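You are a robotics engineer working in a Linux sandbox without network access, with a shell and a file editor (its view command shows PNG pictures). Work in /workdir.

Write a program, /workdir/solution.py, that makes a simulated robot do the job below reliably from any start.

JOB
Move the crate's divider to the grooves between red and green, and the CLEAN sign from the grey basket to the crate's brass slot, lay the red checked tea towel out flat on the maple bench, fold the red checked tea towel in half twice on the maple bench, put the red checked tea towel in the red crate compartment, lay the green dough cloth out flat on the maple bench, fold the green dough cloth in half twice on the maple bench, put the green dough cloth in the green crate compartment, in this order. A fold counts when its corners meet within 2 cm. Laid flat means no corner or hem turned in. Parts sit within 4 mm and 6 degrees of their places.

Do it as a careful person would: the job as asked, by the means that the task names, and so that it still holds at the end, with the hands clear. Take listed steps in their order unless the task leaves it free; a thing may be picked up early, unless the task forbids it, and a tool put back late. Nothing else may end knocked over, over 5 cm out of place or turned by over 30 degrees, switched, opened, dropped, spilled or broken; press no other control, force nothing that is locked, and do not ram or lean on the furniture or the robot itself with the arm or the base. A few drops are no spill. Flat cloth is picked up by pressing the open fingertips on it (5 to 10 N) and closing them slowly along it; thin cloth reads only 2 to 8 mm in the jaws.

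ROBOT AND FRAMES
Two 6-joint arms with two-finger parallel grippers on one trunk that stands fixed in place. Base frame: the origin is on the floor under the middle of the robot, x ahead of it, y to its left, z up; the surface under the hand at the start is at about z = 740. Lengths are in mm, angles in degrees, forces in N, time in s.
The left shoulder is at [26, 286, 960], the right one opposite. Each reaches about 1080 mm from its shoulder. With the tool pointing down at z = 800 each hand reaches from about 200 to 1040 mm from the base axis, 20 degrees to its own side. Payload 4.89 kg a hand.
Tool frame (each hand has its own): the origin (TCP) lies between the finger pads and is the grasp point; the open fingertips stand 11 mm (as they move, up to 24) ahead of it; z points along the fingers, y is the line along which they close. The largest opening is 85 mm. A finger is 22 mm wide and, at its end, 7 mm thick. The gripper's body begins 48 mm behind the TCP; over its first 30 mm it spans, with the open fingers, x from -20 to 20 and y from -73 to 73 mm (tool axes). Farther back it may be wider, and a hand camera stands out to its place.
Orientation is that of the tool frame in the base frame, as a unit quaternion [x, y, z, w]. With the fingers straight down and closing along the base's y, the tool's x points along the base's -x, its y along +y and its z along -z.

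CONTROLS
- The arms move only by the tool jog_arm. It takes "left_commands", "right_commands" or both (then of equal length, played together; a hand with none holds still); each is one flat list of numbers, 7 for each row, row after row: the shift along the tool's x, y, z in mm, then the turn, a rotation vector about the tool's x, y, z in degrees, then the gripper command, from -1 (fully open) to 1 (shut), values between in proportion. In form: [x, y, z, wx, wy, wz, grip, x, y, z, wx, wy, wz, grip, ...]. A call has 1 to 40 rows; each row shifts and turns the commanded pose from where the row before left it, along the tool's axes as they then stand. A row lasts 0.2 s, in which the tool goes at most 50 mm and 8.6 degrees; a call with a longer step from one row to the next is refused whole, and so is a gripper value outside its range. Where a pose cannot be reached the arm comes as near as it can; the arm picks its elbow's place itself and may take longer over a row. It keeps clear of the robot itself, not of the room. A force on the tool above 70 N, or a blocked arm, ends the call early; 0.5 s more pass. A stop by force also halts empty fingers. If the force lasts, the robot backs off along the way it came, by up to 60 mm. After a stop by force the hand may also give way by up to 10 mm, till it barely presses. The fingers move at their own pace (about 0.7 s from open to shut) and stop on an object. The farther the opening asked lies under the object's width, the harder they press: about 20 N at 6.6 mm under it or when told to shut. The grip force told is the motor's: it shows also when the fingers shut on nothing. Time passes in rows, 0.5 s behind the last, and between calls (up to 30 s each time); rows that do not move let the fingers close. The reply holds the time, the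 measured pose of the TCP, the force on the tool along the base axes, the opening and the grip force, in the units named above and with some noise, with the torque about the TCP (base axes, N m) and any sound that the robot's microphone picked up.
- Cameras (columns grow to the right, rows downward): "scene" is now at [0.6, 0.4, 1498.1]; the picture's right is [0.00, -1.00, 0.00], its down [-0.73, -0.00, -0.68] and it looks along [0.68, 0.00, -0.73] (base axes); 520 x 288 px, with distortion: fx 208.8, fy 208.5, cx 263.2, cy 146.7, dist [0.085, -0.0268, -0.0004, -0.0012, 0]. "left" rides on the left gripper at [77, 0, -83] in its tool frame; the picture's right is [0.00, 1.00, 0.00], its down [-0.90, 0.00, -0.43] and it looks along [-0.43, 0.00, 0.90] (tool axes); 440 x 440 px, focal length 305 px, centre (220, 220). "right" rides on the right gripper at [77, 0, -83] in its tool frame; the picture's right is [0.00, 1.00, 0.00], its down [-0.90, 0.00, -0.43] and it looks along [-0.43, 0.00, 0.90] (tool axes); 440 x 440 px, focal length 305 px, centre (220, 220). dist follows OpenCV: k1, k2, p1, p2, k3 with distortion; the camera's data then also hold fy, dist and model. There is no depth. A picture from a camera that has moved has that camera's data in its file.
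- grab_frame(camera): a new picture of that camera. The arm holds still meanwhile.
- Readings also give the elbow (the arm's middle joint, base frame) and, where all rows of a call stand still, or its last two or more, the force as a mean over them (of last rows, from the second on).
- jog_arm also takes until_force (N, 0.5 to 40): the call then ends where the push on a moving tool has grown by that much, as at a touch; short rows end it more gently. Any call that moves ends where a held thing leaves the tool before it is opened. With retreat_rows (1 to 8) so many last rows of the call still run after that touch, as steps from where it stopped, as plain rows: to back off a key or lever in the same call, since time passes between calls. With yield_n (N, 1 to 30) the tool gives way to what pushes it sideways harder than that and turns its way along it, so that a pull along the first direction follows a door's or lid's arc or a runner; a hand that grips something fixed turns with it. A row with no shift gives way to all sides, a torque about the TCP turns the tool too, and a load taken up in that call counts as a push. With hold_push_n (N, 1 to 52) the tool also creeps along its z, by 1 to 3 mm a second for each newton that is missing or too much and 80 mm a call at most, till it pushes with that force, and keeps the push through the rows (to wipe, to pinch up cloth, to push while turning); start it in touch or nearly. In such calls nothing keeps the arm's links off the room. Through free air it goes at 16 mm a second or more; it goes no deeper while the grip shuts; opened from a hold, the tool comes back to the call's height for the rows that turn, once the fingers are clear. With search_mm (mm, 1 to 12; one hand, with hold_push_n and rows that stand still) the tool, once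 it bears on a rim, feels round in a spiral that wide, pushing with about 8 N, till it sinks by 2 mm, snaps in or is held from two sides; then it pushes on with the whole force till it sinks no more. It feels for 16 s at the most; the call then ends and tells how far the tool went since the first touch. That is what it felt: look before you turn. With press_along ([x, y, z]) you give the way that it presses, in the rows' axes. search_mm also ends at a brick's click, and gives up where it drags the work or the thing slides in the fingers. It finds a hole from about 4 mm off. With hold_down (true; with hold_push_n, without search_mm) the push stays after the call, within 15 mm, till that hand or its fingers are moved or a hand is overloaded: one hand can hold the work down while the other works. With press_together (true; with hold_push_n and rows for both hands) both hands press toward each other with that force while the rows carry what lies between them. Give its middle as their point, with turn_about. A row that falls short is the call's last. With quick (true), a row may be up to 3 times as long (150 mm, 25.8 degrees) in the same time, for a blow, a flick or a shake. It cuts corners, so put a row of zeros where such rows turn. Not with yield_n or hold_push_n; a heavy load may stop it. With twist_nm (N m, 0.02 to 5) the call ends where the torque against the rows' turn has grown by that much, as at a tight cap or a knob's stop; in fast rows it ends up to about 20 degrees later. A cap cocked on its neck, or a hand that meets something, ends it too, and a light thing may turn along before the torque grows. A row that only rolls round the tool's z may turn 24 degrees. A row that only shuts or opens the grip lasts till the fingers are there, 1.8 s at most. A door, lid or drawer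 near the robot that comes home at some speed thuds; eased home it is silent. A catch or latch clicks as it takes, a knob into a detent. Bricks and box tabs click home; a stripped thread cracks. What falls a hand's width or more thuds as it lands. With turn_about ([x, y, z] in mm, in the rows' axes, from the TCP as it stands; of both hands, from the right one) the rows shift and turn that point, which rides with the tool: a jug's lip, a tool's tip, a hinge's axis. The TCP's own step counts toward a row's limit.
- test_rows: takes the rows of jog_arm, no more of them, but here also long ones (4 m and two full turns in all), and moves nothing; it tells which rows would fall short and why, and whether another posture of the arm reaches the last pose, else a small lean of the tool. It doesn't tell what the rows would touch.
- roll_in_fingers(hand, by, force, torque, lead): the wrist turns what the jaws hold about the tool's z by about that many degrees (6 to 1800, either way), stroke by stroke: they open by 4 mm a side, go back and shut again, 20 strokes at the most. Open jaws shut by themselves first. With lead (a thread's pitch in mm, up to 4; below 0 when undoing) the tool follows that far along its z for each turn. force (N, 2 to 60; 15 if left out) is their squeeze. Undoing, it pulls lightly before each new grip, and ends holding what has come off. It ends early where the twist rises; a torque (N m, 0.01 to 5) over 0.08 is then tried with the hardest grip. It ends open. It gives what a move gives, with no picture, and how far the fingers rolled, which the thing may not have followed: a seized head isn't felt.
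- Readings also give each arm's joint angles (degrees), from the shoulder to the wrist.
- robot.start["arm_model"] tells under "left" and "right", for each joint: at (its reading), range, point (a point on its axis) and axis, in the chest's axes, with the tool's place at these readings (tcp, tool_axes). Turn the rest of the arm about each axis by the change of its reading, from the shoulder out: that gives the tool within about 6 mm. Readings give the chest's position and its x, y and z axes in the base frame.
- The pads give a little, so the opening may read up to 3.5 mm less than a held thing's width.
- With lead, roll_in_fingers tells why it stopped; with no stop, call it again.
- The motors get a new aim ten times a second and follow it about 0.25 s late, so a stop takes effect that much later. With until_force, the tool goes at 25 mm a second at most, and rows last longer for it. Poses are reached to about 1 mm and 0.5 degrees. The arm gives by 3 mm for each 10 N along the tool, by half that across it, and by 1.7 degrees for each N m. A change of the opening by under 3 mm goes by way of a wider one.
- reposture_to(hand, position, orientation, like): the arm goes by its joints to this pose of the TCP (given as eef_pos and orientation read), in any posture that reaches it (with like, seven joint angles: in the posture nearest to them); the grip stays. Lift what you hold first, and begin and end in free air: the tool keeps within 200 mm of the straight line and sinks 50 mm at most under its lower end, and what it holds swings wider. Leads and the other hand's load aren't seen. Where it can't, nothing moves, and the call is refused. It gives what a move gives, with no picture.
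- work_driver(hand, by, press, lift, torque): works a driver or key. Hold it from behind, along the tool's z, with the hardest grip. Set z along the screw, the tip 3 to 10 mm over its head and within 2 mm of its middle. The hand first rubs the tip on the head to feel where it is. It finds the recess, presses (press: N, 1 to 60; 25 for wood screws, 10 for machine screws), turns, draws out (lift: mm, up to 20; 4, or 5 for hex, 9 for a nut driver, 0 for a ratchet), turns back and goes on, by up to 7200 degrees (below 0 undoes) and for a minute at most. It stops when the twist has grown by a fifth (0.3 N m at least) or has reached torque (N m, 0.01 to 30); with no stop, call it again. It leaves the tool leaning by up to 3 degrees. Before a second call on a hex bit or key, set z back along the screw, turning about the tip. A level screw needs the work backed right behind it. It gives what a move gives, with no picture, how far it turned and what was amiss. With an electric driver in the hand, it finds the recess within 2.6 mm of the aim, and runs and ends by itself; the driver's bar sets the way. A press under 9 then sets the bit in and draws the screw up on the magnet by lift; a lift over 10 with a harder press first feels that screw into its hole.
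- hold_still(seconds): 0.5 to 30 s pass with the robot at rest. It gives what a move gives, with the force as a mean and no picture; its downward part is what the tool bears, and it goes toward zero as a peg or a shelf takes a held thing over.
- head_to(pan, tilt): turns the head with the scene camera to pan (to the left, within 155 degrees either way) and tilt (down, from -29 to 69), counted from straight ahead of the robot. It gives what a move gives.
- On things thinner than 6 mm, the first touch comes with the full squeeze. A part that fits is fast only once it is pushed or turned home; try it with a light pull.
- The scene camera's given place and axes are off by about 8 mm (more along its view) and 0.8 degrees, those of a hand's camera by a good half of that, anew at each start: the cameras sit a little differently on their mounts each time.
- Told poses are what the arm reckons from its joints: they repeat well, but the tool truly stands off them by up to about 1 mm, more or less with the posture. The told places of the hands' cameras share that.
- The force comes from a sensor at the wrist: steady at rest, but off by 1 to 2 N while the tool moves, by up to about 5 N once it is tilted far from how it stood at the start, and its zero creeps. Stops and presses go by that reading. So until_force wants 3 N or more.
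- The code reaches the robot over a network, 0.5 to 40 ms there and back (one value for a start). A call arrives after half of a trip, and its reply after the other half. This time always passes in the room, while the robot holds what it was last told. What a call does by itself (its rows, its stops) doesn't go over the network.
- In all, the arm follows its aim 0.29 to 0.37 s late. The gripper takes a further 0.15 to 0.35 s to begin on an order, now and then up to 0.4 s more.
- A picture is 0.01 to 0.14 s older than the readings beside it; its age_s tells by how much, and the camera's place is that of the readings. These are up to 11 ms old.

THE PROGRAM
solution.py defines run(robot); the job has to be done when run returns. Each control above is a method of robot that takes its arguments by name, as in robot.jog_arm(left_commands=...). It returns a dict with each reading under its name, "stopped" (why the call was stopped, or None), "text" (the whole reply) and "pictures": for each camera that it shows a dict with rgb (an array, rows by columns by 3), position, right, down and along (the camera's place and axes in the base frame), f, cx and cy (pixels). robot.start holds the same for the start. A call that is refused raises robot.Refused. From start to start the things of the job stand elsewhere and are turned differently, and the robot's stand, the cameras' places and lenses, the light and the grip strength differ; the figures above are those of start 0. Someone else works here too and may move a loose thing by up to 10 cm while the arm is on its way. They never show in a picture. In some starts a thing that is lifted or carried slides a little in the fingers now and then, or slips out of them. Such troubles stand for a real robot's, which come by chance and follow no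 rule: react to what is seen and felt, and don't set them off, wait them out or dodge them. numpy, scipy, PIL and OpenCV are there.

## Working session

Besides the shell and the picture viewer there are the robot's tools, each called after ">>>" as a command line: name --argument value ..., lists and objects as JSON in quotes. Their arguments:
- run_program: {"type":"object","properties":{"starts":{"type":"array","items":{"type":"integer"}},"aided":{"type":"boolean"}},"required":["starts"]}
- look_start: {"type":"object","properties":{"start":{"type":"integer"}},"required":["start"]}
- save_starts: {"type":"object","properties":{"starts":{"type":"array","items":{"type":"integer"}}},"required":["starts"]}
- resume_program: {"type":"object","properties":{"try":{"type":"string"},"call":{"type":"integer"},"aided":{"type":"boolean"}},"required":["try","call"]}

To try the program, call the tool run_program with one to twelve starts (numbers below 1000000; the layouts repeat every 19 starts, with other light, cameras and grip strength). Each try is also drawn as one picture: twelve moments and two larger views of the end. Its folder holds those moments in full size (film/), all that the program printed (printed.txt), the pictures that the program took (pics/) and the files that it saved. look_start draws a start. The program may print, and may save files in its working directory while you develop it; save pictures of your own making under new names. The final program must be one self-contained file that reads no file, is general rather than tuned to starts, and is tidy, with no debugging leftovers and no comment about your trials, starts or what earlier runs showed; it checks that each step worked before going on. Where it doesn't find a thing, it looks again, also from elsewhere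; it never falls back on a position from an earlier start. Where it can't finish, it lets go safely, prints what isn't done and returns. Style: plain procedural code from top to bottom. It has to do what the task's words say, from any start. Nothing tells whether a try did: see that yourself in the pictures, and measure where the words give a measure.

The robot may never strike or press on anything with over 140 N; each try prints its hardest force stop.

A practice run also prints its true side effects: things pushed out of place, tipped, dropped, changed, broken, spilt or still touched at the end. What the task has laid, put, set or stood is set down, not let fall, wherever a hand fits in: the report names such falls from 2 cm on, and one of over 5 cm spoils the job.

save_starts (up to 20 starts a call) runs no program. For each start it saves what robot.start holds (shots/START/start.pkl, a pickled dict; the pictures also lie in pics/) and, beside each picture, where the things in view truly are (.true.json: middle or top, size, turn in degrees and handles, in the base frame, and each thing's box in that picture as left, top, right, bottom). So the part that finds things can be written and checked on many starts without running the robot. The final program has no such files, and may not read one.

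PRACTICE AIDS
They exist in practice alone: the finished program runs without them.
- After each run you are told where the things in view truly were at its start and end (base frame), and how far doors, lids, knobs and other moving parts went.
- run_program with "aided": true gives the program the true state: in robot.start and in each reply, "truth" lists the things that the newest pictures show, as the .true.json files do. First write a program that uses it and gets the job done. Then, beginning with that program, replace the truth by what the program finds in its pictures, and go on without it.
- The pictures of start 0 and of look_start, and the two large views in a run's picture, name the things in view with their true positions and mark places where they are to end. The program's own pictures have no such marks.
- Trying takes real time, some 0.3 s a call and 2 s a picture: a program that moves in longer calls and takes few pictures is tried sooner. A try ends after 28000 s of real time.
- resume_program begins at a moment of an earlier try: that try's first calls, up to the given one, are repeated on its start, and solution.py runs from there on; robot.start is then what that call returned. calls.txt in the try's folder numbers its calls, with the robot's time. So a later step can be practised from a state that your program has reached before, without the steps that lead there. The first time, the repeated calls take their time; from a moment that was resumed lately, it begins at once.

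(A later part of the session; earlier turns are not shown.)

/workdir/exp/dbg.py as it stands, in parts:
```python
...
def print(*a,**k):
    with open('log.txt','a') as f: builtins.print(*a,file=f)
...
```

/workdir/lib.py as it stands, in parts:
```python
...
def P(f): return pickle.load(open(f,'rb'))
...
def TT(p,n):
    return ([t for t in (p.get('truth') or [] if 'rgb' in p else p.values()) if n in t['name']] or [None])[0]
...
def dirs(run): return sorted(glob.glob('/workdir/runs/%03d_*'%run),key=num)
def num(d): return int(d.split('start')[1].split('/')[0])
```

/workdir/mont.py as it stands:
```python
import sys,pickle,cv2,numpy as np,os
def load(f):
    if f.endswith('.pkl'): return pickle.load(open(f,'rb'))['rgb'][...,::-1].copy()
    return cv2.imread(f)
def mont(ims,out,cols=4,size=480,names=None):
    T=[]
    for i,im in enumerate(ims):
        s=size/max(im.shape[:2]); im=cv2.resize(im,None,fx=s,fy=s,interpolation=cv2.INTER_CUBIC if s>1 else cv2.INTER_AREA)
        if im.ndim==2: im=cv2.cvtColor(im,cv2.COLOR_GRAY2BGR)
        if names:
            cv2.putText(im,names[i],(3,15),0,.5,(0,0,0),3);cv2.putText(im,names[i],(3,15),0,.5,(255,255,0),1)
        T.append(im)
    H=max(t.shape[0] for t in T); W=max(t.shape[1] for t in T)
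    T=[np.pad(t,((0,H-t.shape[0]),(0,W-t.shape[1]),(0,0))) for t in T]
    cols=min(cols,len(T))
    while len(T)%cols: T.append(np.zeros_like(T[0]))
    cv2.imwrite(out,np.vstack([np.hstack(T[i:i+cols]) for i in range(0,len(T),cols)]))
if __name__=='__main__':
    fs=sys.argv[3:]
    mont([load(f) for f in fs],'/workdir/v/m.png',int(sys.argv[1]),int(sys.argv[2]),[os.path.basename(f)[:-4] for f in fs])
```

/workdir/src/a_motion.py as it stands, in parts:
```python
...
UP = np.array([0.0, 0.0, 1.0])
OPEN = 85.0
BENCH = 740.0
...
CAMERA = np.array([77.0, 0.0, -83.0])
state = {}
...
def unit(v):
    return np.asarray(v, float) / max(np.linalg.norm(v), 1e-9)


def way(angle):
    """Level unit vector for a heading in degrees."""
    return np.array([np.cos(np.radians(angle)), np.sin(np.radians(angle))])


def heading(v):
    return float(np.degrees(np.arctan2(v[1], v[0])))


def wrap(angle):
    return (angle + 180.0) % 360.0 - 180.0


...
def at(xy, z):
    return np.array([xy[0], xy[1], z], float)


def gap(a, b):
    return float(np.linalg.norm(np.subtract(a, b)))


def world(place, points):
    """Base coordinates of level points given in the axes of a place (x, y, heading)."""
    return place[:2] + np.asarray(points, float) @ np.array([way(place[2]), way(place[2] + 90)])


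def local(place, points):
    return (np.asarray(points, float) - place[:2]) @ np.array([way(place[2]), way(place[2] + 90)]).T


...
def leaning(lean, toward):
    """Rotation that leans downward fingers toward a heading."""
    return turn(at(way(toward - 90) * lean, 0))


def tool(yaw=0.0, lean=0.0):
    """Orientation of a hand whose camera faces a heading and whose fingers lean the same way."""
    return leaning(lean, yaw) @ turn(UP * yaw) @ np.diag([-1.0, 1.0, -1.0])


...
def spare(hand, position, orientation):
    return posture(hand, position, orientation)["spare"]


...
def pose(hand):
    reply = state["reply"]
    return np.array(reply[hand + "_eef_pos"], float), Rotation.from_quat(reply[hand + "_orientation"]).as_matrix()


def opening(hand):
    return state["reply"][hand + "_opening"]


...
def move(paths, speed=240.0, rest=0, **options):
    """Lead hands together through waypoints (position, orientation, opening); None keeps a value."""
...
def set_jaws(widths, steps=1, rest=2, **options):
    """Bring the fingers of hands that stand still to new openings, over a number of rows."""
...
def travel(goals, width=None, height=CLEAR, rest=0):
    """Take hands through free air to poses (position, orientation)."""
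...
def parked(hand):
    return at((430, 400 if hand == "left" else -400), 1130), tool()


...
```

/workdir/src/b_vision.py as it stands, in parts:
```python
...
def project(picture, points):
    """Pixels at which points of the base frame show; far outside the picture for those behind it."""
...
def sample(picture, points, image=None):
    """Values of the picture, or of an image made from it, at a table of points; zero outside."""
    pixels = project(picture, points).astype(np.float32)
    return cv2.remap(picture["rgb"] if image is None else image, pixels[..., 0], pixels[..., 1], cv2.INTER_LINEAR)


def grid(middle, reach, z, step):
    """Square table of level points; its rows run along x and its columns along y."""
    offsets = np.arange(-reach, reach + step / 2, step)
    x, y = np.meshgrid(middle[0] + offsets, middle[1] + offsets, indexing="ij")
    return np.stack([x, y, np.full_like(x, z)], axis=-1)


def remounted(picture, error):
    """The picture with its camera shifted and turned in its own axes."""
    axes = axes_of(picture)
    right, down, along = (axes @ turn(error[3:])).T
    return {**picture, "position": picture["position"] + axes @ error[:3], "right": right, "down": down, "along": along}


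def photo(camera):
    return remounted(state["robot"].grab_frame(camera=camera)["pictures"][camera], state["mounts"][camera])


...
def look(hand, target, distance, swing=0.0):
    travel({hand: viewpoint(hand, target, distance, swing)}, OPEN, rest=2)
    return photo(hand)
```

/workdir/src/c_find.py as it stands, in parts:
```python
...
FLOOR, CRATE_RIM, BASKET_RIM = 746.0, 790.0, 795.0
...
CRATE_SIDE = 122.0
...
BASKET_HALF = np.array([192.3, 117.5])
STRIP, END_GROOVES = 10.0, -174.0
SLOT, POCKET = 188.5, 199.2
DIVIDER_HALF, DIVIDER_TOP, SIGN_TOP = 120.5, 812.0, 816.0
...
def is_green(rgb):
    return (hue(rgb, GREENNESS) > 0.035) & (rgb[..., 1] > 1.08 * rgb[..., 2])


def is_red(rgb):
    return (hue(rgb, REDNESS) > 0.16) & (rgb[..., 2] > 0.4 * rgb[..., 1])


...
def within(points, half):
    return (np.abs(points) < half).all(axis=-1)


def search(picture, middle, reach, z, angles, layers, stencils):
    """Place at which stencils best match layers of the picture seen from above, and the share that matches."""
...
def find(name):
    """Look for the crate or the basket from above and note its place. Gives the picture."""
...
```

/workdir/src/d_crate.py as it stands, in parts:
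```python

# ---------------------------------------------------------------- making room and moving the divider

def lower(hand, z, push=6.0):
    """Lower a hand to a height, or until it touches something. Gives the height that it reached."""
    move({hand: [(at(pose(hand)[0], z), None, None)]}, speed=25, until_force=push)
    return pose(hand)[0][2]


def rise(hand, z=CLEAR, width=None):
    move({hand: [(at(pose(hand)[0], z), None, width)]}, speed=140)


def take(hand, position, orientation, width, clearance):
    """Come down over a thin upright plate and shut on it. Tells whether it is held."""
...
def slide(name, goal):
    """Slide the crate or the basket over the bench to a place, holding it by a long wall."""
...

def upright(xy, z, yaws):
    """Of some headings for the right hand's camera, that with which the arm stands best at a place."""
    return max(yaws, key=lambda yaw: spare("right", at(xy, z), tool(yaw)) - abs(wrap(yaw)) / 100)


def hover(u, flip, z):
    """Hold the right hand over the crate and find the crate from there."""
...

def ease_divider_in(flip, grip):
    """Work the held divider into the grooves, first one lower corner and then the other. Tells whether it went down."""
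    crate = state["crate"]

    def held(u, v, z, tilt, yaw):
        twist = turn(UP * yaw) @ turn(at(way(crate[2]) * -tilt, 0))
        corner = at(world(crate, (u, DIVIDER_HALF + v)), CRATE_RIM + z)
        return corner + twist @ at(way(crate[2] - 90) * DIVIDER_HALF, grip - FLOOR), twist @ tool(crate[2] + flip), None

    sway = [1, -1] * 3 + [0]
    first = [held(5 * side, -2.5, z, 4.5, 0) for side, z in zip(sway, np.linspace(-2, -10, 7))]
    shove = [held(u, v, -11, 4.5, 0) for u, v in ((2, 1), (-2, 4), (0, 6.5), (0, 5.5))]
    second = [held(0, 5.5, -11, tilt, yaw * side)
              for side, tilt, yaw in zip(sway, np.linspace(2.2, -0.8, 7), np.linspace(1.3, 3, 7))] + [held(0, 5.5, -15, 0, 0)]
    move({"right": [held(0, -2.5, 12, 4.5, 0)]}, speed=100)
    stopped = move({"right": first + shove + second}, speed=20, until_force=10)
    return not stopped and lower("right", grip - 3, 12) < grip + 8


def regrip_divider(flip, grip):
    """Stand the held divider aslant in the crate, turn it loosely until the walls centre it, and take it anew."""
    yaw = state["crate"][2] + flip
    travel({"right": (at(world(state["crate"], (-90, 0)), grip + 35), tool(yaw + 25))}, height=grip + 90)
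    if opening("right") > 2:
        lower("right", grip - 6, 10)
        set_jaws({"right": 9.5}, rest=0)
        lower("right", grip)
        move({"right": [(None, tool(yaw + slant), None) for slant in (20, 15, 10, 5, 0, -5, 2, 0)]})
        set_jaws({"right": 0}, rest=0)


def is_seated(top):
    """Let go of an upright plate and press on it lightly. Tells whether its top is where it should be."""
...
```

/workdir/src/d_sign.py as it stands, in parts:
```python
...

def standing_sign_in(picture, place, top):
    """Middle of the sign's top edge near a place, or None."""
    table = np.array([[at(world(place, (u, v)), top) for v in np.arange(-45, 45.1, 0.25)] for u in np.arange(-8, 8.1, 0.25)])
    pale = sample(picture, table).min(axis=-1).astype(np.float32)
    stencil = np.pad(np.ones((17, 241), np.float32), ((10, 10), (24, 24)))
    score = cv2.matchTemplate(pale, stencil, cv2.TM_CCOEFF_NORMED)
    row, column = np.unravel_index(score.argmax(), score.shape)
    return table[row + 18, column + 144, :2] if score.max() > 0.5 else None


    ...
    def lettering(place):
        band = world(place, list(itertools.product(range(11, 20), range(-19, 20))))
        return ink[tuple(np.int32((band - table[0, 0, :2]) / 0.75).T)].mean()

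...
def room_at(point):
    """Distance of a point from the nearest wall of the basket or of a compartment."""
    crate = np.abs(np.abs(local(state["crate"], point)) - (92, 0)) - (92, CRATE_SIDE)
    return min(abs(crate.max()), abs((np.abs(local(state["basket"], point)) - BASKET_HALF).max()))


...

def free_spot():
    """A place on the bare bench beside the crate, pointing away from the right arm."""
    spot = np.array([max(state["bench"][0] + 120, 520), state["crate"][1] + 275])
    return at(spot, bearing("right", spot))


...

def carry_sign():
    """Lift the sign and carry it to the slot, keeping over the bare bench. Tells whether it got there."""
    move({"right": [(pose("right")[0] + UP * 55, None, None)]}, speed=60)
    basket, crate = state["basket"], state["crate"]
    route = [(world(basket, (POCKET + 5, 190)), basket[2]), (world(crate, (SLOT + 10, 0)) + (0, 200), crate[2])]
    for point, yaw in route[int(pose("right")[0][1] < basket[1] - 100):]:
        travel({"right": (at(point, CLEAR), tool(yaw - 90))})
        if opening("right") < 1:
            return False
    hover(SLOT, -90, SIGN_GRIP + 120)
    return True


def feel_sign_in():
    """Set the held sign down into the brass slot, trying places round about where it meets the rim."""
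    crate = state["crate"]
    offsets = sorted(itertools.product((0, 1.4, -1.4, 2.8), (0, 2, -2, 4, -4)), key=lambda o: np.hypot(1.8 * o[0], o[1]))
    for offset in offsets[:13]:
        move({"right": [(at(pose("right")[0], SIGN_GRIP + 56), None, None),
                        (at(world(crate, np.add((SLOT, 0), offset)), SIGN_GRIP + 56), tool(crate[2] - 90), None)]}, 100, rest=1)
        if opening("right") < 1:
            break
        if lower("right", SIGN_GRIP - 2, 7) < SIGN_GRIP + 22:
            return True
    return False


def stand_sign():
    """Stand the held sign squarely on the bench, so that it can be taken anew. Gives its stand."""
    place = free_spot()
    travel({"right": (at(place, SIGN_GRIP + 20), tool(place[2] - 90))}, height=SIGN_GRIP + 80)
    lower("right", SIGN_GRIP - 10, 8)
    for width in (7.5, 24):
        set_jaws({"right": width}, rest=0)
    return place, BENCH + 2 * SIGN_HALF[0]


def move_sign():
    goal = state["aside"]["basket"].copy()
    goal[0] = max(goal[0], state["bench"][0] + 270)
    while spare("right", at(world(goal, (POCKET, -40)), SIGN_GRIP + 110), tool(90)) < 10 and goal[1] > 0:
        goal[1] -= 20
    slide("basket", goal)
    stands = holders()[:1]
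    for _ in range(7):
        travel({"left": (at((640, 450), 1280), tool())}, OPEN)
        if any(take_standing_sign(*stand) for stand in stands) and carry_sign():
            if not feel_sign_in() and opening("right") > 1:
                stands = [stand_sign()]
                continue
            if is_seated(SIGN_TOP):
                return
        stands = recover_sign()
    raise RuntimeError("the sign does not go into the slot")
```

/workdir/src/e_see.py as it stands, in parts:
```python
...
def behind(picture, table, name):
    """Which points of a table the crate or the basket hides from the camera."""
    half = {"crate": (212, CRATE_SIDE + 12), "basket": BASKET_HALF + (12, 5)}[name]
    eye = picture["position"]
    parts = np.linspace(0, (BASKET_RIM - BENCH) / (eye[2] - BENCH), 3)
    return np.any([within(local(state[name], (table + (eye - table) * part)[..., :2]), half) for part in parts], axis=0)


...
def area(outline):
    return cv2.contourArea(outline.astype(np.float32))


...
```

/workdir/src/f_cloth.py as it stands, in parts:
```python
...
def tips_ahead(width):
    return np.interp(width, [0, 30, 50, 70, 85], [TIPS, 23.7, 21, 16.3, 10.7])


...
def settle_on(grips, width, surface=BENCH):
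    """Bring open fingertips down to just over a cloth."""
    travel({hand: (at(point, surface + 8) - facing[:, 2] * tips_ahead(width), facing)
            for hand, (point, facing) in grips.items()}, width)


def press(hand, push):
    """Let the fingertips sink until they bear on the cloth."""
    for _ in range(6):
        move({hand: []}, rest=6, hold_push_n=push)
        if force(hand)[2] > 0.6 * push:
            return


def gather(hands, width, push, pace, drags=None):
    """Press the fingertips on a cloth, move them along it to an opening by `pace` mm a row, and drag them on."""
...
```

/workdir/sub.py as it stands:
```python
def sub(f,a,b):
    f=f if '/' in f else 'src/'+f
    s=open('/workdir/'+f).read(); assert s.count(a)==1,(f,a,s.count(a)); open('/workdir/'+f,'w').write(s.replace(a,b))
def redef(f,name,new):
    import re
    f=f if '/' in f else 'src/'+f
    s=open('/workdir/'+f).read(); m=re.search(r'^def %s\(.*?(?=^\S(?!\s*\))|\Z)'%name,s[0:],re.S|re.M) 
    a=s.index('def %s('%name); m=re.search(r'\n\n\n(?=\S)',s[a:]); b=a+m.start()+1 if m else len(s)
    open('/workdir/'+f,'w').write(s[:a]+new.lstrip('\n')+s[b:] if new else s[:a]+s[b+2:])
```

View /workdir/v/m.png

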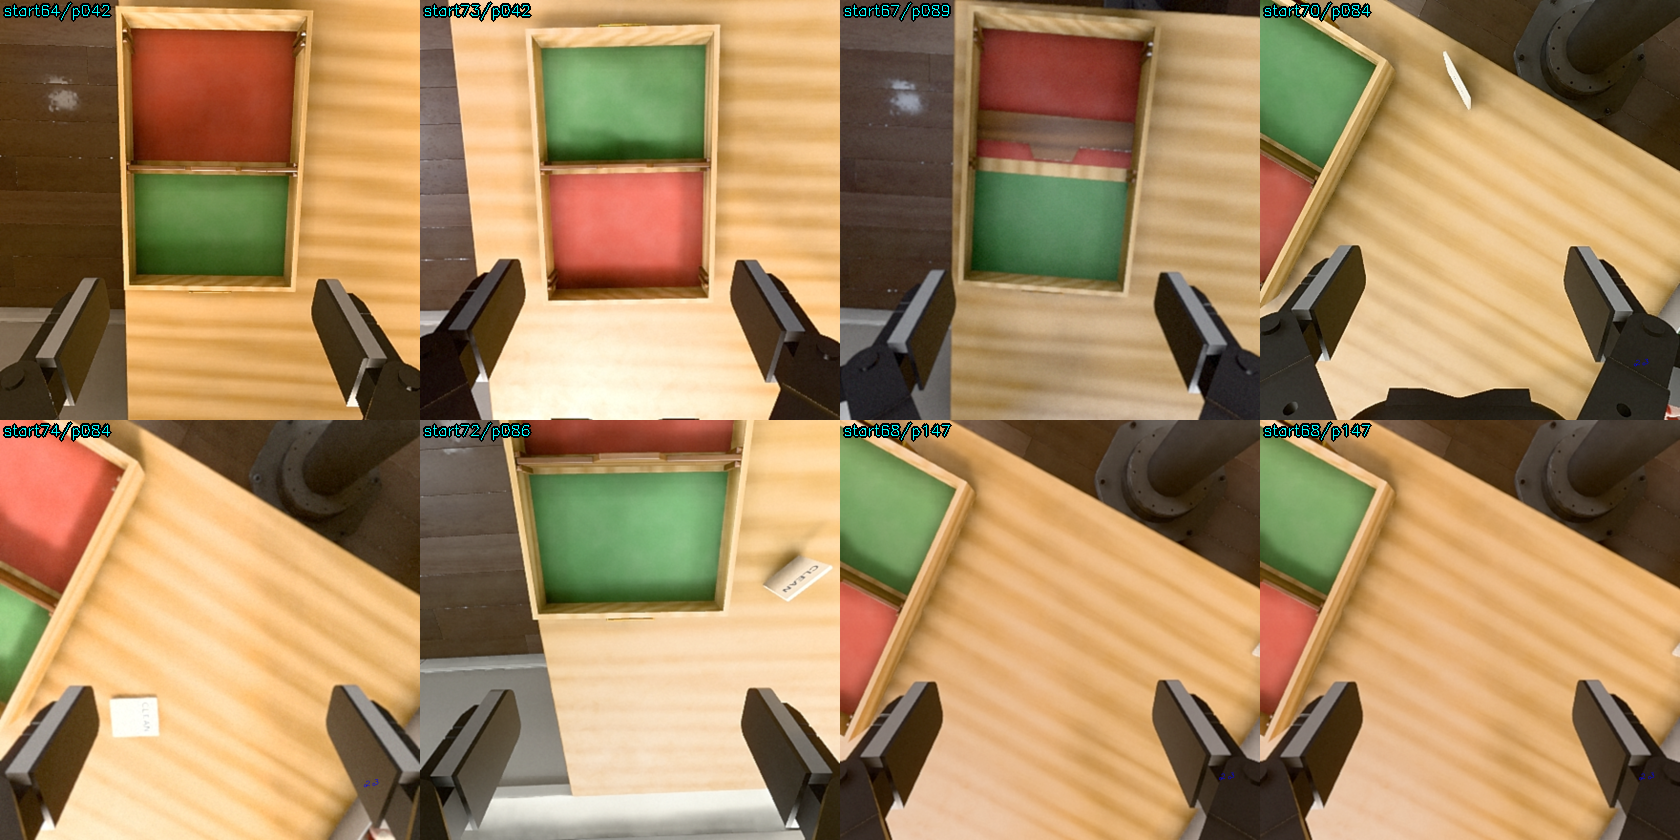

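```bash
cd /workdir && python3 - <<'E'
from sub import *
import re
s=open('src/d_crate.py').read()
i=s.index('def upright(')
open('src/d_crate.py','w').write(s[:i].rstrip('\n').replace('making room and moving the divider','making room')+'\n')
rest=s[i:]
def fn(s,name):
    a=s.index('def %s('%name); m=re.search(r'\n\n\n(?=\S)',s[a:]); return (s[a:a+m.start()] if m else s[a:].rstrip('\n'))+'\n\n\n'
g=open('src/d_sign.py').read()
open('src/d_fallen.py','w').write('''

# ---------------------------------------------------------------- recovering a plate that has slipped
# The place of a standing plate points the way it faces, that of a lying one to its top.

def paleness(picture, table):
    return sample(picture, table)[..., 2]


def brownness(picture, table):
    rgb = sample(picture, table)
    inside = within(local(state["crate"], table[..., :2]) + (12, 0), (184, CRATE_SIDE - 5))
    shown = (inside | ~behind(picture, table, "crate")) & ~is_red(rgb) & ~is_green(rgb)
    return (255 - rgb[..., 1]) * shown


SIGN = {"half": np.array([35.0, 30.0]), "body": 70, "fill": 1.0, "shade": paleness, "mark": (15, 0), "edges": 60}
DIVIDER = {"half": np.array([33.0, 118.0]), "body": 45, "fill": 0.78, "shade": brownness, "mark": (23, 75), "edges": 68}
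FINE = 0.75


def patches(image, table, least, most):
    """Middle, heading across, sides and area of each bright patch of an image, at any level, with an area in a range."""
    for level in range(40, 240, 5):
        for cells in cv2.findContours(np.uint8(image > level), cv2.RETR_LIST, cv2.CHAIN_APPROX_SIMPLE)[0]:
            if least < cv2.contourArea(cells) * FINE ** 2 < most and 30 < cells.min() and cells.max() < len(image) - 30:
                outline = table[cells[:, 0, 1], cells[:, 0, 0], :2].astype(np.float32)
                middle, sides, angle = cv2.minAreaRect(outline)
                if np.median(image[cv2.fillPoly(np.zeros_like(image), [cells], 1) > 0]) > level + 10:
                    yield at(middle, angle + 90 * (sides[0] > sides[1])), np.sort(sides), area(outline)


def lying_in(picture, plate, middle):
    """Place at which a plate lies flat, or None. Its top is known by the lettering, or by the gap beside the tab."""
    def marking(place):
        band = world(place, np.add(plate["mark"], list(itertools.product(range(-4, 5), range(-19, 20)))))
        return ink[tuple(np.int32((band - table[0, 0, :2]) / FINE).T)].mean()

    table, size = grid(middle, 270, FLOOR, FINE), np.sort(2 * plate["half"])
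    shade = plate["shade"](picture, table)
    ink = 1 - (shade + 20.0) / (cv2.morphologyEx(shade, cv2.MORPH_CLOSE, np.ones((21, 21))) + 20.0 if plate is SIGN else 200)
    face = cv2.morphologyEx(cv2.medianBlur(shade, 5), cv2.MORPH_OPEN, np.ones((5, 5)))
    options = [(0.3, None)]
    for place, sides, extent in patches(face, table, *size.prod() * plate["fill"] * np.array([0.66, 1.3])):
        blank, marked = sorted((place + (0, 0, spin + 90 * (plate is SIGN)) for spin in (0, 180)), key=marking)
        if marking(marked) > 0.02 + 2 * marking(blank):
            options.append((abs(extent / sides.prod() - plate["fill"]) + np.abs(sides / size - 1).sum() / 3, marked))
    return min(options, key=lambda option: option[0])[1]


def standing_in(picture, plate, middle):
    """Place at which a plate stands upright, so that it shows there at each of its heights, or None."""
    tables = [grid(middle, 270, z, FINE) for z in np.linspace(FLOOR + 3, BENCH + plate["body"] - 3, 3)]
    foot = np.min([cv2.medianBlur(plate["shade"](picture, table), 3) for table in tables], axis=0)
    length = 2 * plate["half"][1]
    options = [(1 - extent / sides.prod() + 2 * abs(sides[1] / length - 1), place)
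               for place, sides, extent in patches(foot, tables[0], 2 * length, 15 * length)]
    return min(options + [(0.4, None)], key=lambda option: option[0])[1]


def find_plate(plate, middles):
    """Look round about some places for a plate, and again from close by. Gives its place and whether it stands."""
    for middle in middles:
        picture = look("right", at(middle, BENCH), 430)
        for finder in (lying_in, standing_in):
            rough = finder(picture, plate, middle)
            if rough is not None:
                place = finder(look("right", at(world(rough, (30, 0)), BENCH), 250 + plate["half"][1], 20), plate, rough)
                if place is not None and gap(place[:2], rough[:2]) < 20:
                    return place, finder is standing_in
    return None, False


def ground_at(point):
    """Height of what a thing may rest on at a point."""
    if within(local(state["basket"], point[:2]), BASKET_HALF):
        return FLOOR + 25
    return FLOOR if within(local(state["crate"], point[:2]) + (12, 0), (188, CRATE_SIDE)) else BENCH


'''+fn(g,'room_at')+fn(g,'free_spot')+fn(rest,'upright')+'''def draw_clear(place):
    """Slide a lying plate away from the walls under the fingertips."""
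    path = [place[:2]]
    for _ in range(6):
        path.append(max((path[-1] + 10 * way(angle) for angle in range(0, 360, 15)), key=room_at))
    settle_on({"right": (path[0], tool(upright(place, FLOOR, heading(path[3] - path[0]) + np.array([0, 180]))))}, 0, CRATE_RIM)
    press("right", 5)
    move({"right": [(at(point, pose("right")[0][2]), None, None) for point in path]}, speed=30, hold_push_n=5)


def take_by_edges(point, facing, width):
    """Shut the fingers on two edges of a lying plate that are so far apart. Tells whether it is held."""
    settle_on({"right": (point, facing)}, width + 16, ground_at(point) + 5)
    press("right", 7)
    gather(["right"], width - 14, 7, 3)
    return abs(opening("right") - width) < 8


def shift_plate(plate, place, goal):
    """Carry a lying plate to a place on the bench."""
    spin, width = np.clip(wrap(goal[2] - place[2]), -150, 150), 2 * plate["half"].min()
    yaw = max(place[2] + 90 * (plate is DIVIDER) + np.array([0, 180]), key=lambda yaw: min(
        spare("right", at(place, FLOOR), tool(yaw)), spare("right", at(goal, FLOOR), tool(yaw + spin))))
    if take_by_edges(place[:2], tool(yaw), width):
        rise("right", BASKET_RIM + 45)
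        travel({"right": (at(goal, BENCH + 40), tool(yaw + spin))}, height=BASKET_RIM + 45)
        lower("right", BENCH + tips_ahead(width), 4)
    set_jaws({"right": width + 16}, rest=0)


def raise_plate(plate, place):
    """Take a lying plate near its top and turn it up onto its bottom edge. Tells whether it was held until it stood."""
    half, width = plate["half"][0], plate["edges"]
    if take_by_edges(world(place, (half - 11, 0)), tool(place[2], -50), width):
        (position, facing), quarter = pose("right"), leaning(90, place[2])
        position = at(place, BENCH) + quarter @ (position - at(world(place, (-half, 0)), BENCH + 2.5))
        travel({"right": (position + UP * 6, quarter @ facing)}, height=BENCH + 115, rest=1)
        move({"right": [(position - UP * 6, None, None)]}, speed=5, until_force=4)
    held = abs(opening("right") - width) < 8
    set_jaws({"right": width + 16}, 4, 0)
    return held


def recover(plate, middles):
    """Look for a plate and stand it on the bench if it lies flat. Gives the place where it stands, or None."""
    goal, likely = free_spot(), []
    for _ in range(7):
        place, stands = find_plate(plate, likely + middles)
        if place is None or stands:
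            return place
        likely = [place, goal]
        if room_at(place[:2]) < 65 and (plate is SIGN or abs(local(state["crate"], place[:2])[0]) > 90):
            draw_clear(place)
        elif gap(place[:2], goal[:2]) > 40 or abs(wrap(place[2] - goal[2])) > 35:
            shift_plate(plate, place, goal)
            likely.reverse()
        elif raise_plate(plate, place):
            return place
    return None
''')
open('src/d_plates.py','w').write('''

# ---------------------------------------------------------------- moving the divider

'''+fn(rest,'hover')+fn(rest,'is_seated')+fn(rest,'ease_divider_in')+fn(rest,'regrip_divider')+'''def grooves(u):
    return at(world(state["crate"], (u, 0)), state["crate"][2])


def move_divider():
    slide("crate", state["aside"]["crate"])
    grip = DIVIDER_TOP - 12
    for _ in range(6):
        in_end_grooves = not shows_red_end(find("crate"), state["crate"])
        state["divider"] = END_GROOVES if in_end_grooves else None
        place = grooves(END_GROOVES) if in_end_grooves else recover(DIVIDER, [grooves(-60), grooves(60), free_spot()])
        place = grooves(0) if place is None else place
        flip = upright(state["crate"], grip, state["crate"][2] + np.array([90, -90])) - state["crate"][2]
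        yaw = min(place[2] + np.array([90, -90]), key=lambda yaw: abs(wrap(yaw - state["crate"][2] - flip)))
        if take("right", at(place, grip + ground_at(place) - FLOOR), tool(yaw), 22, 42):
            move({"right": [(at(pose("right")[0], grip + 55), None, None)]}, speed=60)
            state["divider"] = None
            for attempt in range(4):
                if attempt or not in_end_grooves:
                    regrip_divider(flip, grip)
                hover(0, flip, grip + 125)
                if opening("right") < 2 or ease_divider_in(flip, grip):
                    break
            if is_seated(DIVIDER_TOP):
                state["divider"] = 0
                return
    raise RuntimeError("the divider does not go into the grooves")


# ---------------------------------------------------------------- moving the sign

SIGN_GRIP = SIGN_TOP + 6


'''+fn(g,'standing_sign_in').replace('standing_sign_in','sign_top_in')+'''def take_sign(place, ground):
    """Look at the standing sign from above and take it. Tells whether it is held."""
    facing, grip = tool(place[2] - 90), SIGN_GRIP + ground - FLOOR
    travel({"left": (at((640, 450), 1280), tool()), "right": (at(world(place, (0, -25)), grip + 85), facing)}, OPEN, rest=2)
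    spot = sign_top_in(photo("right"), place, SIGN_TOP + ground - FLOOR)
    return spot is not None and take("right", at(spot, grip), facing, 24, 25)


def retake_sign():
    """Take the sign from wherever it has got to. Tells whether it is held."""
    place = recover(SIGN, [free_spot(), grooves(SLOT - 40), pocket() + (30, -70, 0), free_spot() + (250, 0, 0),
                           grooves(-100), state["basket"]])
    if place is not None:
        place[2] = upright(place, SIGN_GRIP, place[2] + np.array([90, -90])) + 90
        if take_sign(place, ground_at(place)):
            return True
    find("crate")
    find("basket")
    travel({"left": parked("left")})
    return take_sign(pocket(), FLOOR) or take_sign(grooves(SLOT), FLOOR)


def pocket():
    return at(world(state["basket"], (POCKET, 0)), state["basket"][2])


'''+fn(g,'carry_sign')+fn(g,'feel_sign_in')+'''def stand_sign():
    """Stand the held sign squarely on the bench, so that it can be taken anew."""
    place = free_spot()
    travel({"right": (at(place, SIGN_GRIP + 20), tool(place[2] - 90))}, height=SIGN_GRIP + 80)
    lower("right", SIGN_GRIP - 10, 8)
    for width in (7.5, 24):
        set_jaws({"right": width}, rest=0)


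def move_sign():
    goal = state["aside"]["basket"].copy()
    goal[0] = max(goal[0], state["bench"][0] + 270)
    while spare("right", at(world(goal, (POCKET, -40)), SIGN_GRIP + 110), tool(90)) < 10 and goal[1] > 0:
        goal[1] -= 20
    slide("basket", goal)
    for attempt in range(6):
        if (retake_sign() if attempt else take_sign(pocket(), FLOOR)) and carry_sign():
            if not feel_sign_in() and opening("right") > 1:
                stand_sign()
            elif is_seated(SIGN_TOP):
                return
    raise RuntimeError("the sign does not go into the slot")
''')
import os; os.rename('src/d_sign.py','old/d_sign.py')
redef('c_find.py','divider_in','''
def shows_red_end(picture, crate):
    """Whether the red floor shows behind the end grooves, so that the divider cannot stand in them."""
    band = [[at(world(crate, (END_GROOVES - u, v)), FLOOR) for v in range(-90, 91, 10)] for u in (8, 14)]
    return is_red(sample(picture, np.array(band))).mean() > 0.4
''')
E
cat > fp.py <<'E'
exec(open('/workdir/lib.py').read())
import random,time
fs=[f for d in dirs(52) for f in sorted(glob.glob(d+'/p*right.pkl')) if int(f[-13:-10])<160]
from collections import Counter
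cnt=Counter(); t0=time.time(); shown=Counter()
for f in fs:
    p=P(f)
    if 'look' not in p['who'] or 'basket' not in p['state']: continue
    state.update(p['state']); p=remounted(p,state['mounts']['right'])
    q,R=p['poses']['right']; d=R@unit([-0.29,0,.96]); c=q+R@CAMERA; m=(c+d*(740-c[2])/d[2])[:2]
    for n,pl in(('sign',SIGN),('divider',DIVIDER)):
        t=TT(p,n)
        for fi in (lying_in,standing_in):
            r=fi(p,pl,m); kind=fi.__name__[:5]
            there=t is not None and (t.get('tilt',0)>45)==(fi is lying_in) and within(project(p,t['centre'])-(220,170),(190,150)).all()
            ok=r is not None and t is not None and gap(r[:2],t['centre'][:2])<12
            k=(n,kind,'hit' if ok else 'false' if r is not None else 'miss' if there else 'none'); cnt[k]+=1
            key=k+(num(f),)
            if k[2]!='none' and shown[key]<1 and (k[2]!='hit' or cnt[k]<12): shown[key]+=1; print(*k,f[14:-10],r is not None and r.round(),t and (t['centre'],t['yaw']))
print(sorted(cnt.items()),time.time()-t0)
E
python3 fp.py | sort | cut -c1-400
```

```text
[(('divider', 'lying', 'false'), 14), (('divider', 'lying', 'hit'), 11), (('divider', 'lying', 'none'), 105), (('divider', 'stand', 'false'), 4), (('divider', 'stand', 'hit'), 8), (('divider', 'stand', 'miss'), 57), (('divider', 'stand', 'none'), 61), (('sign', 'lying', 'hit'), 7), (('sign', 'lying', 'miss'), 2), (('sign', 'lying', 'none'), 121), (('sign', 'stand', 'false'), 18), (('sign', 'stand'
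divider lying false 052_start70/p088 [442. 334. 181.] ([640.0, -456.0, 779.0], -92.0)
divider lying false 052_start71/p021 [ 485. -456.    2.] ([505.0, -485.0, 779.0], 104.0)
divider lying false 052_start72/p088 [539. 267. 181.] ([742.0, -450.0, 779.0], 88.0)
divider lying false 052_start74/p088 [443. 331. 182.] ([644.0, -432.0, 779.0], 89.0)
divider lying hit 052_start67/p089 [ 578. -390.  357.] ([580.0, -389.0, 749.0], 89.0)
divider lying hit 052_start68/p021 [ 802. -440.  180.] ([810.0, -443.0, 779.0], -91.0)
divider lying hit 052_start70/p021 [ 807. -440.  180.] ([816.0, -443.0, 779.0], -91.0)
divider lying hit 052_start73/p021 [ 746. -440.  180.] ([754.0, -440.0, 779.0], -90.0)
divider stand false 052_start67/p021 [ 627. -410.    0.] ([454.0, -411.0, 779.0], 90.0)
divider stand false 052_start68/p021 [ 636. -440.  179.] ([810.0, -443.0, 779.0], -91.0)
divider stand false 052_start74/p021 [ 643. -440.    0.] ([470.0, -440.0, 779.0], 90.0)
divider stand hit 052_start68/p042 [ 632. -440.  179.] ([637.0, -446.0, 779.0], -91.0)
divider stand hit 052_start73/p042 [ 575. -438.  180.] ([581.0, -445.0, 779.0], -90.0)
divider stand miss 052_start64/p021 False ([529.0, -414.0, 779.0], 91.0)
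divider stand miss 052_start67/p023 False ([454.0, -411.0, 779.0], 90.0)
divider stand miss 052_start68/p023 False ([810.0, -443.0, 779.0], -91.0)
divider stand miss 052_start70/p021 False ([816.0, -443.0, 779.0], -91.0)
divider stand miss 052_start71/p021 False ([505.0, -485.0, 779.0], 104.0)
divider stand miss 052_start72/p021 False ([567.0, -453.0, 779.0], 88.0)
divider stand miss 052_start73/p021 False ([754.0, -440.0, 779.0], -90.0)
divider stand miss 052_start74/p042 False ([645.0, -435.0, 779.0], 90.0)
sign lying hit 052_start71/p111 [655.  -1. 420.] ([655.0, 0.0, 742.0], 149.0)
sign lying hit 052_start74/p090 [ 748. -160.  121.] ([749.0, -159.0, 742.0], -149.0)
sign lying miss 052_start74/p084 False ([749.0, -159.0, 742.0], -149.0)
sign stand false 052_start64/p023 [ 703. -402.  180.] ([485.0, 515.0, 781.0], -100.0)
sign stand false 052_start67/p021 [ 628. -401.  180.] ([431.0, 454.0, 781.0], -96.0)
sign stand false 052_start70/p109 [ 475. -629.  176.] ([441.0, -229.0, 775.0], -122.0)
sign stand false 052_start71/p021 [ 654. -373.   14.] ([434.0, 292.0, 781.0], -84.0)
sign stand false 052_start72/p021 [ 739. -405.  180.] ([531.0, 363.0, 781.0], -86.0)
sign stand false 052_start73/p056 [ 620. -630.    0.] ([331.0, 221.0, 781.0], -84.0)
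sign stand false 052_start74/p021 [ 644. -429.    1.] ([426.0, 359.0, 781.0], -93.0)
sign stand hit 052_start68/p151 [444. 138.  83.] ([443.0, 140.0, 775.0], 174.0)
sign stand hit 052_start70/p084 [ 441. -229.  148.] ([441.0, -229.0, 775.0], -122.0)
sign stand hit 052_start71/p147 [ 812. -416.  177.] ([812.0, -415.0, 781.0], -93.0)
sign stand hit 052_start74/p125 [ 607. -230.   66.] ([605.0, -228.0, 775.0], 156.0)
sign stand miss 052_start71/p157 False ([812.0, -415.0, 781.0], -93.0)
sign stand miss 052_start72/p086 False ([884.0, -243.0, 775.0], 131.0)
sign stand miss 052_start74/p133 False ([605.0, -228.0, 775.0], 156.0)
```

```bash
cd /workdir && python3 - <<'E'
from sub import *
sub('d_fallen.py','''    return sample(picture, table)[..., 2]
''','''    rgb = sample(picture, table)
    return np.uint8(np.clip(1.5 * rgb[..., 2] - 0.7 * rgb.max(axis=-1) + 40, 0, 255))
''')
sub('d_fallen.py','''    shown = (inside | ~behind(picture, table, "crate")) & ~is_red(rgb) & ~is_green(rgb)
    return (255 - rgb[..., 1]) * shown''','''    bench = ~behind(picture, table, "crate") & ~behind(picture, table, "basket")
    return (255 - rgb[..., 1]) * ((inside | bench) & ~is_red(rgb) & ~is_green(rgb))''')
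sub('d_fallen.py','''               for place, sides, extent in patches(foot, tables[0], 2 * length, 15 * length)]''','''               for place, sides, extent in patches(foot, tables[0], 2 * length, 16 * length)
               if not within(local(state["crate"], place[:2]), (STRIP, CRATE_SIDE))]''')
sub('d_fallen.py','stands upright, so that it shows there at each of its heights, or None','stands outside the middle grooves, showing there at each of its heights, or None')
E
sed -i "s/if k\[2\]!='none' and/if k[2]!='none' and k!=('divider','stand','miss') and/; s/print(sorted(cnt.items()),time.time()-t0)/print([(' '.join(k),v) for k,v in sorted(cnt.items())])/; s/cnt\[k\]<12/0/" fp.py; python3 fp.py | sort | cut -c1-500
```

```text
[('divider lying false', 6), ('divider lying hit', 11), ('divider lying none', 113), ('divider stand miss', 69), ('divider stand none', 61), ('sign lying hit', 4), ('sign lying miss', 5), ('sign lying none', 121), ('sign stand false', 8), ('sign stand hit', 11), ('sign stand miss', 16), ('sign stand none', 95)]
divider lying false 052_start70/p134 [433. 344.   1.] ([640.0, -456.0, 779.0], -92.0)
divider lying false 052_start71/p021 [ 485. -456.    2.] ([505.0, -485.0, 779.0], 104.0)
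divider lying false 052_start72/p088 [528. 268. 360.] ([742.0, -450.0, 779.0], 88.0)
divider lying false 052_start74/p088 [433. 330.   0.] ([644.0, -432.0, 779.0], 89.0)
sign lying miss 052_start74/p084 False ([749.0, -159.0, 742.0], -149.0)
sign stand false 052_start68/p149 [ 461. -386.  180.] ([443.0, 140.0, 775.0], 174.0)
sign stand false 052_start70/p134 [353. 358.  90.] ([441.0, -229.0, 775.0], -122.0)
sign stand false 052_start71/p030 [ 670. -634.  177.] ([434.0, 292.0, 781.0], -84.0)
sign stand false 052_start73/p023 [ 534. -633.  173.] ([331.0, 221.0, 781.0], -84.0)
sign stand miss 052_start70/p109 False ([441.0, -229.0, 775.0], -122.0)
sign stand miss 052_start71/p157 False ([812.0, -415.0, 781.0], -93.0)
sign stand miss 052_start72/p086 False ([884.0, -243.0, 775.0], 131.0)
sign stand miss 052_start74/p133 False ([605.0, -228.0, 775.0], 156.0)
```

```bash
cd /workdir && python3 - <<'E'
exec(open('/workdir/lib.py').read())
ims=[]
for f in ['74/p084','74/p090','70/p109','71/p157','72/p086','74/p133']:
    p=P('runs/052_start%s_right.pkl'%f); state.update(p['state']); p=remounted(p,state['mounts']['right']); c=TT(p,'sign')['centre']
    tabs=[grid(c,90,z,FINE) for z in (749,778,807)]
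    g=lambda a:cv2.cvtColor(a,cv2.COLOR_GRAY2BGR)
    ims.append([sample(p,tabs[0])[...,::-1].copy(),g(paleness(p,tabs[0])),g(np.min([paleness(p,t) for t in tabs],axis=0))])
mont([im[k] for k in range(3) for im in ims],'v/m.png',6,240)
E
```

```text
(no output)
```

View /workdir/v/m.png

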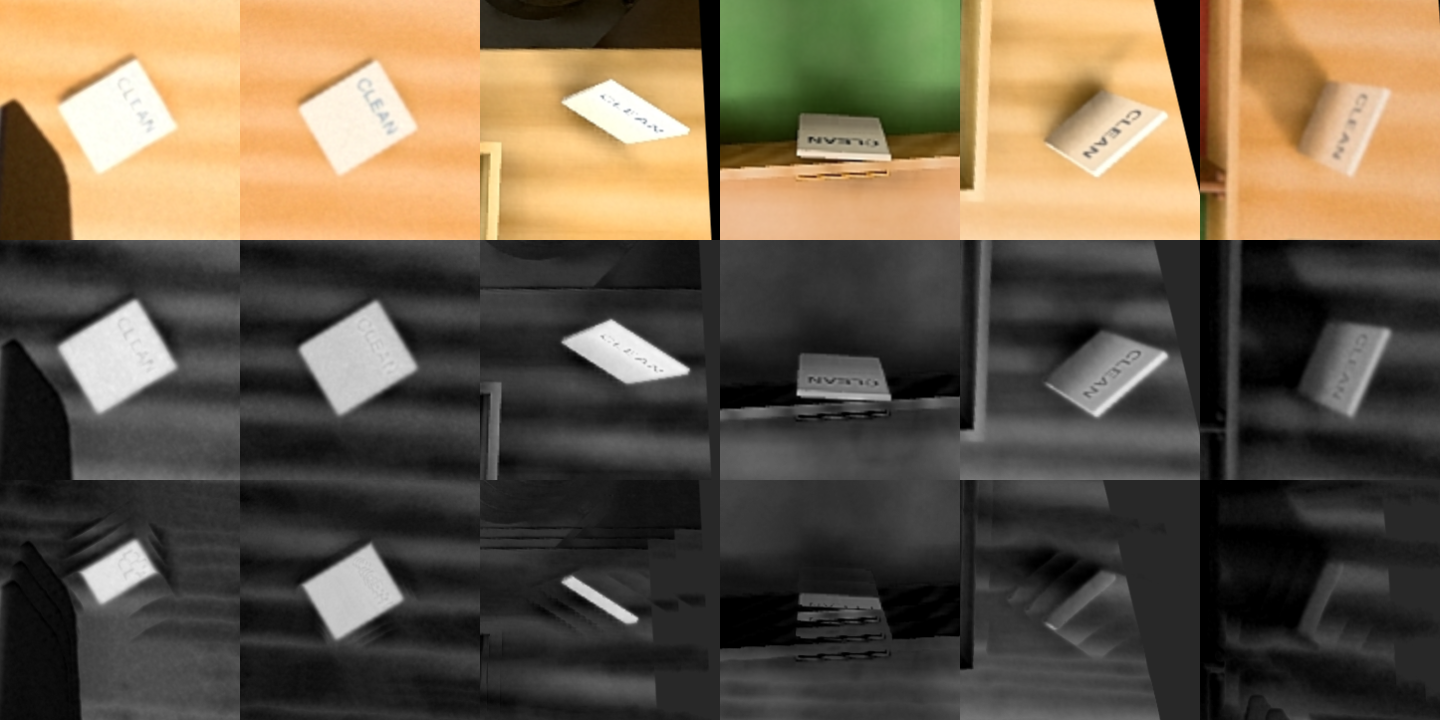

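```bash
cd /workdir && python3 - <<'E'
from sub import *
sub('d_fallen.py','''def brownness(''','''def lettering(picture, table):
    red = sample(picture, table)[..., 0]
    return 1 - (red + 20.0) / (cv2.morphologyEx(red, cv2.MORPH_CLOSE, np.ones((21, 21))) + 20.0)


def brownness(''')
sub('d_fallen.py','''SIGN = {"half": np.array([35.0, 30.0]), "body": 70, "fill": 1.0, "shade": paleness, "mark": (15, 0), "edges": 60}
DIVIDER = {"half": np.array([33.0, 118.0]), "body": 45, "fill": 0.78, "shade": brownness, "mark": (23, 75), "edges": 68}''','''SIGN = {"half": np.array([35.0, 30.0]), "body": 70, "fill": 1.0, "edges": 60,
        "shade": paleness, "mark": lettering, "marked": (15, 0)}
DIVIDER = {"half": np.array([33.0, 118.0]), "body": 45, "fill": 0.78, "edges": 68,
           "shade": brownness, "mark": brownness, "marked": (-23, 75)}''')
sub('d_fallen.py','np.add(plate["mark"]','np.add(plate["marked"]')
sub('d_fallen.py','return ink[tuple','return mark[tuple')
sub('d_fallen.py','''    shade = plate["shade"](picture, table)
    ink = 1 - (shade + 20.0) / (cv2.morphologyEx(shade, cv2.MORPH_CLOSE, np.ones((21, 21))) + 20.0 if plate is SIGN else 200)
''','''    shade, mark = plate["shade"](picture, table), plate["mark"](picture, table)
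''')
sub('d_fallen.py','0.02 + 2 * marking(blank)','0.01 + 1.3 * marking(blank)')
sub('d_fallen.py','Its top is known by the lettering, or by the gap beside the tab.',"The lettering, or the divider's wide foot, tells the way round.")
sub('d_fallen.py','''[grid(middle, 270, z, FINE) for z in np.linspace(FLOOR + 3, BENCH + plate["body"] - 3, 3)]''','''[grid(middle, 270, BENCH + part * plate["body"], FINE) for part in (0.35, 0.6, 0.96)]''')
sub('d_fallen.py','16 * length','20 * length')
sub('d_fallen.py','range(40, 240, 5)','range(30, 240, 5)')
sub('d_fallen.py','''~behind(picture, table, "basket")
''','''~behind(picture, table, "basket") & (table[..., 0] > state["bench"][0])
''')
E
python3 fp.py | sort | cut -c1-500
```

```text
[('divider lying false', 12), ('divider lying hit', 11), ('divider lying none', 107), ('divider stand false', 5), ('divider stand miss', 69), ('divider stand none', 56), ('sign lying hit', 8), ('sign lying miss', 1), ('sign lying none', 121), ('sign stand false', 16), ('sign stand hit', 14), ('sign stand miss', 13), ('sign stand none', 87)]
divider lying false 052_start68/p151 [424. 327. 360.] ([638.0, -460.0, 779.0], -91.0)
divider lying false 052_start70/p088 [432. 345.   1.] ([640.0, -456.0, 779.0], -92.0)
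divider lying false 052_start71/p028 [ 480. -445.  360.] ([494.0, -465.0, 779.0], 96.0)
divider lying false 052_start72/p088 [528. 268. 360.] ([742.0, -450.0, 779.0], 88.0)
divider lying false 052_start74/p088 [433. 330.   0.] ([644.0, -432.0, 779.0], 89.0)
divider stand false 052_start68/p151 [383. 259. 180.] ([638.0, -460.0, 779.0], -91.0)
divider stand false 052_start72/p084 [ 486. -130.  180.] ([742.0, -450.0, 779.0], 88.0)
sign lying miss 052_start74/p084 False ([749.0, -159.0, 742.0], -149.0)
sign stand false 052_start70/p134 [356. 353.  90.] ([441.0, -229.0, 775.0], -122.0)
sign stand false 052_start71/p021 [ 631. -632.  176.] ([434.0, 292.0, 781.0], -84.0)
sign stand false 052_start72/p094 [660.  98. 170.] ([884.0, -243.0, 775.0], 131.0)
sign stand false 052_start73/p021 [ 570. -630.  179.] ([331.0, 221.0, 781.0], -84.0)
sign stand false 052_start74/p101 [ 443. -363.  180.] ([522.0, -159.0, 742.0], 119.0)
sign stand miss 052_start72/p086 False ([884.0, -243.0, 775.0], 131.0)
sign stand miss 052_start74/p133 False ([605.0, -228.0, 775.0], 156.0)
```

```bash
cd /workdir && python3 - <<'E'
from sub import *
sub('d_fallen.py','1.5 * rgb[..., 2] - 0.7 * rgb.max(axis=-1) + 40, 0, 255))','2.0 * rgb[..., 2] - 0.8 * rgb.max(axis=-1), 0, 255))')
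redef('d_fallen.py','brownness','''
def brownness(picture, table):
    rgb = sample(picture, table)
    light = rgb[..., 1]
    in_crate = within(local(state["crate"], table[..., :2]) + (12, 0), (184, CRATE_SIDE - 5)) & ~is_red(rgb) & ~is_green(rgb)
    on_bench = ~behind(picture, table, "crate") & ~behind(picture, table, "basket") & (table[..., 0] > state["bench"][0] + 10)
    return (255 - light) * (in_crate | on_bench & (light < 0.7 * np.percentile(light, 80)))
''')
sub('d_fallen.py','range(30, 240, 5)','range(20, 240, 4)')
sub('d_fallen.py','> level + 10','> level + 8')
E
sed -i "s/ or 0)/ or n=='sign')/" fp.py; python3 fp.py | sort | cut -c1-500
```

```text
[('divider lying false', 1), ('divider lying hit', 11), ('divider lying none', 118), ('divider stand miss', 69), ('divider stand none', 61), ('sign lying hit', 8), ('sign lying miss', 1), ('sign lying none', 121), ('sign stand false', 30), ('sign stand hit', 14), ('sign stand miss', 12), ('sign stand none', 74)]
divider lying false 052_start71/p028 [ 480. -445.  360.] ([494.0, -465.0, 779.0], 96.0)
sign lying hit 052_start71/p111 [655.  -1. 419.] ([655.0, 0.0, 742.0], 149.0)
sign lying hit 052_start74/p090 [ 748. -160.  121.] ([749.0, -159.0, 742.0], -149.0)
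sign lying miss 052_start74/p084 False ([749.0, -159.0, 742.0], -149.0)
sign stand false 052_start68/p021 [ 463. -400.  180.] ([434.0, 453.0, 781.0], -100.0)
sign stand false 052_start70/p021 [ 632. -631.  175.] ([440.0, 290.0, 781.0], -79.0)
sign stand false 052_start71/p021 [ 632. -632.  175.] ([434.0, 292.0, 781.0], -84.0)
sign stand false 052_start72/p140 [659.  96. 180.] ([884.0, -243.0, 775.0], 131.0)
sign stand false 052_start73/p021 [ 534. -631.  174.] ([331.0, 221.0, 781.0], -84.0)
sign stand false 052_start74/p101 [ 444. -364.  180.] ([522.0, -159.0, 742.0], 119.0)
sign stand hit 052_start68/p151 [443. 139.  83.] ([443.0, 140.0, 775.0], 174.0)
sign stand hit 052_start70/p084 [ 442. -230.  148.] ([441.0, -229.0, 775.0], -122.0)
sign stand hit 052_start71/p147 [ 812. -415.  177.] ([812.0, -415.0, 781.0], -93.0)
sign stand hit 052_start72/p113 [ 888. -246.   42.] ([884.0, -243.0, 775.0], 131.0)
sign stand hit 052_start74/p125 [ 606. -230.   66.] ([605.0, -228.0, 775.0], 156.0)
sign stand miss 052_start70/p109 False ([441.0, -229.0, 775.0], -122.0)
sign stand miss 052_start72/p086 False ([884.0, -243.0, 775.0], 131.0)
sign stand miss 052_start74/p133 False ([605.0, -228.0, 775.0], 156.0)
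```

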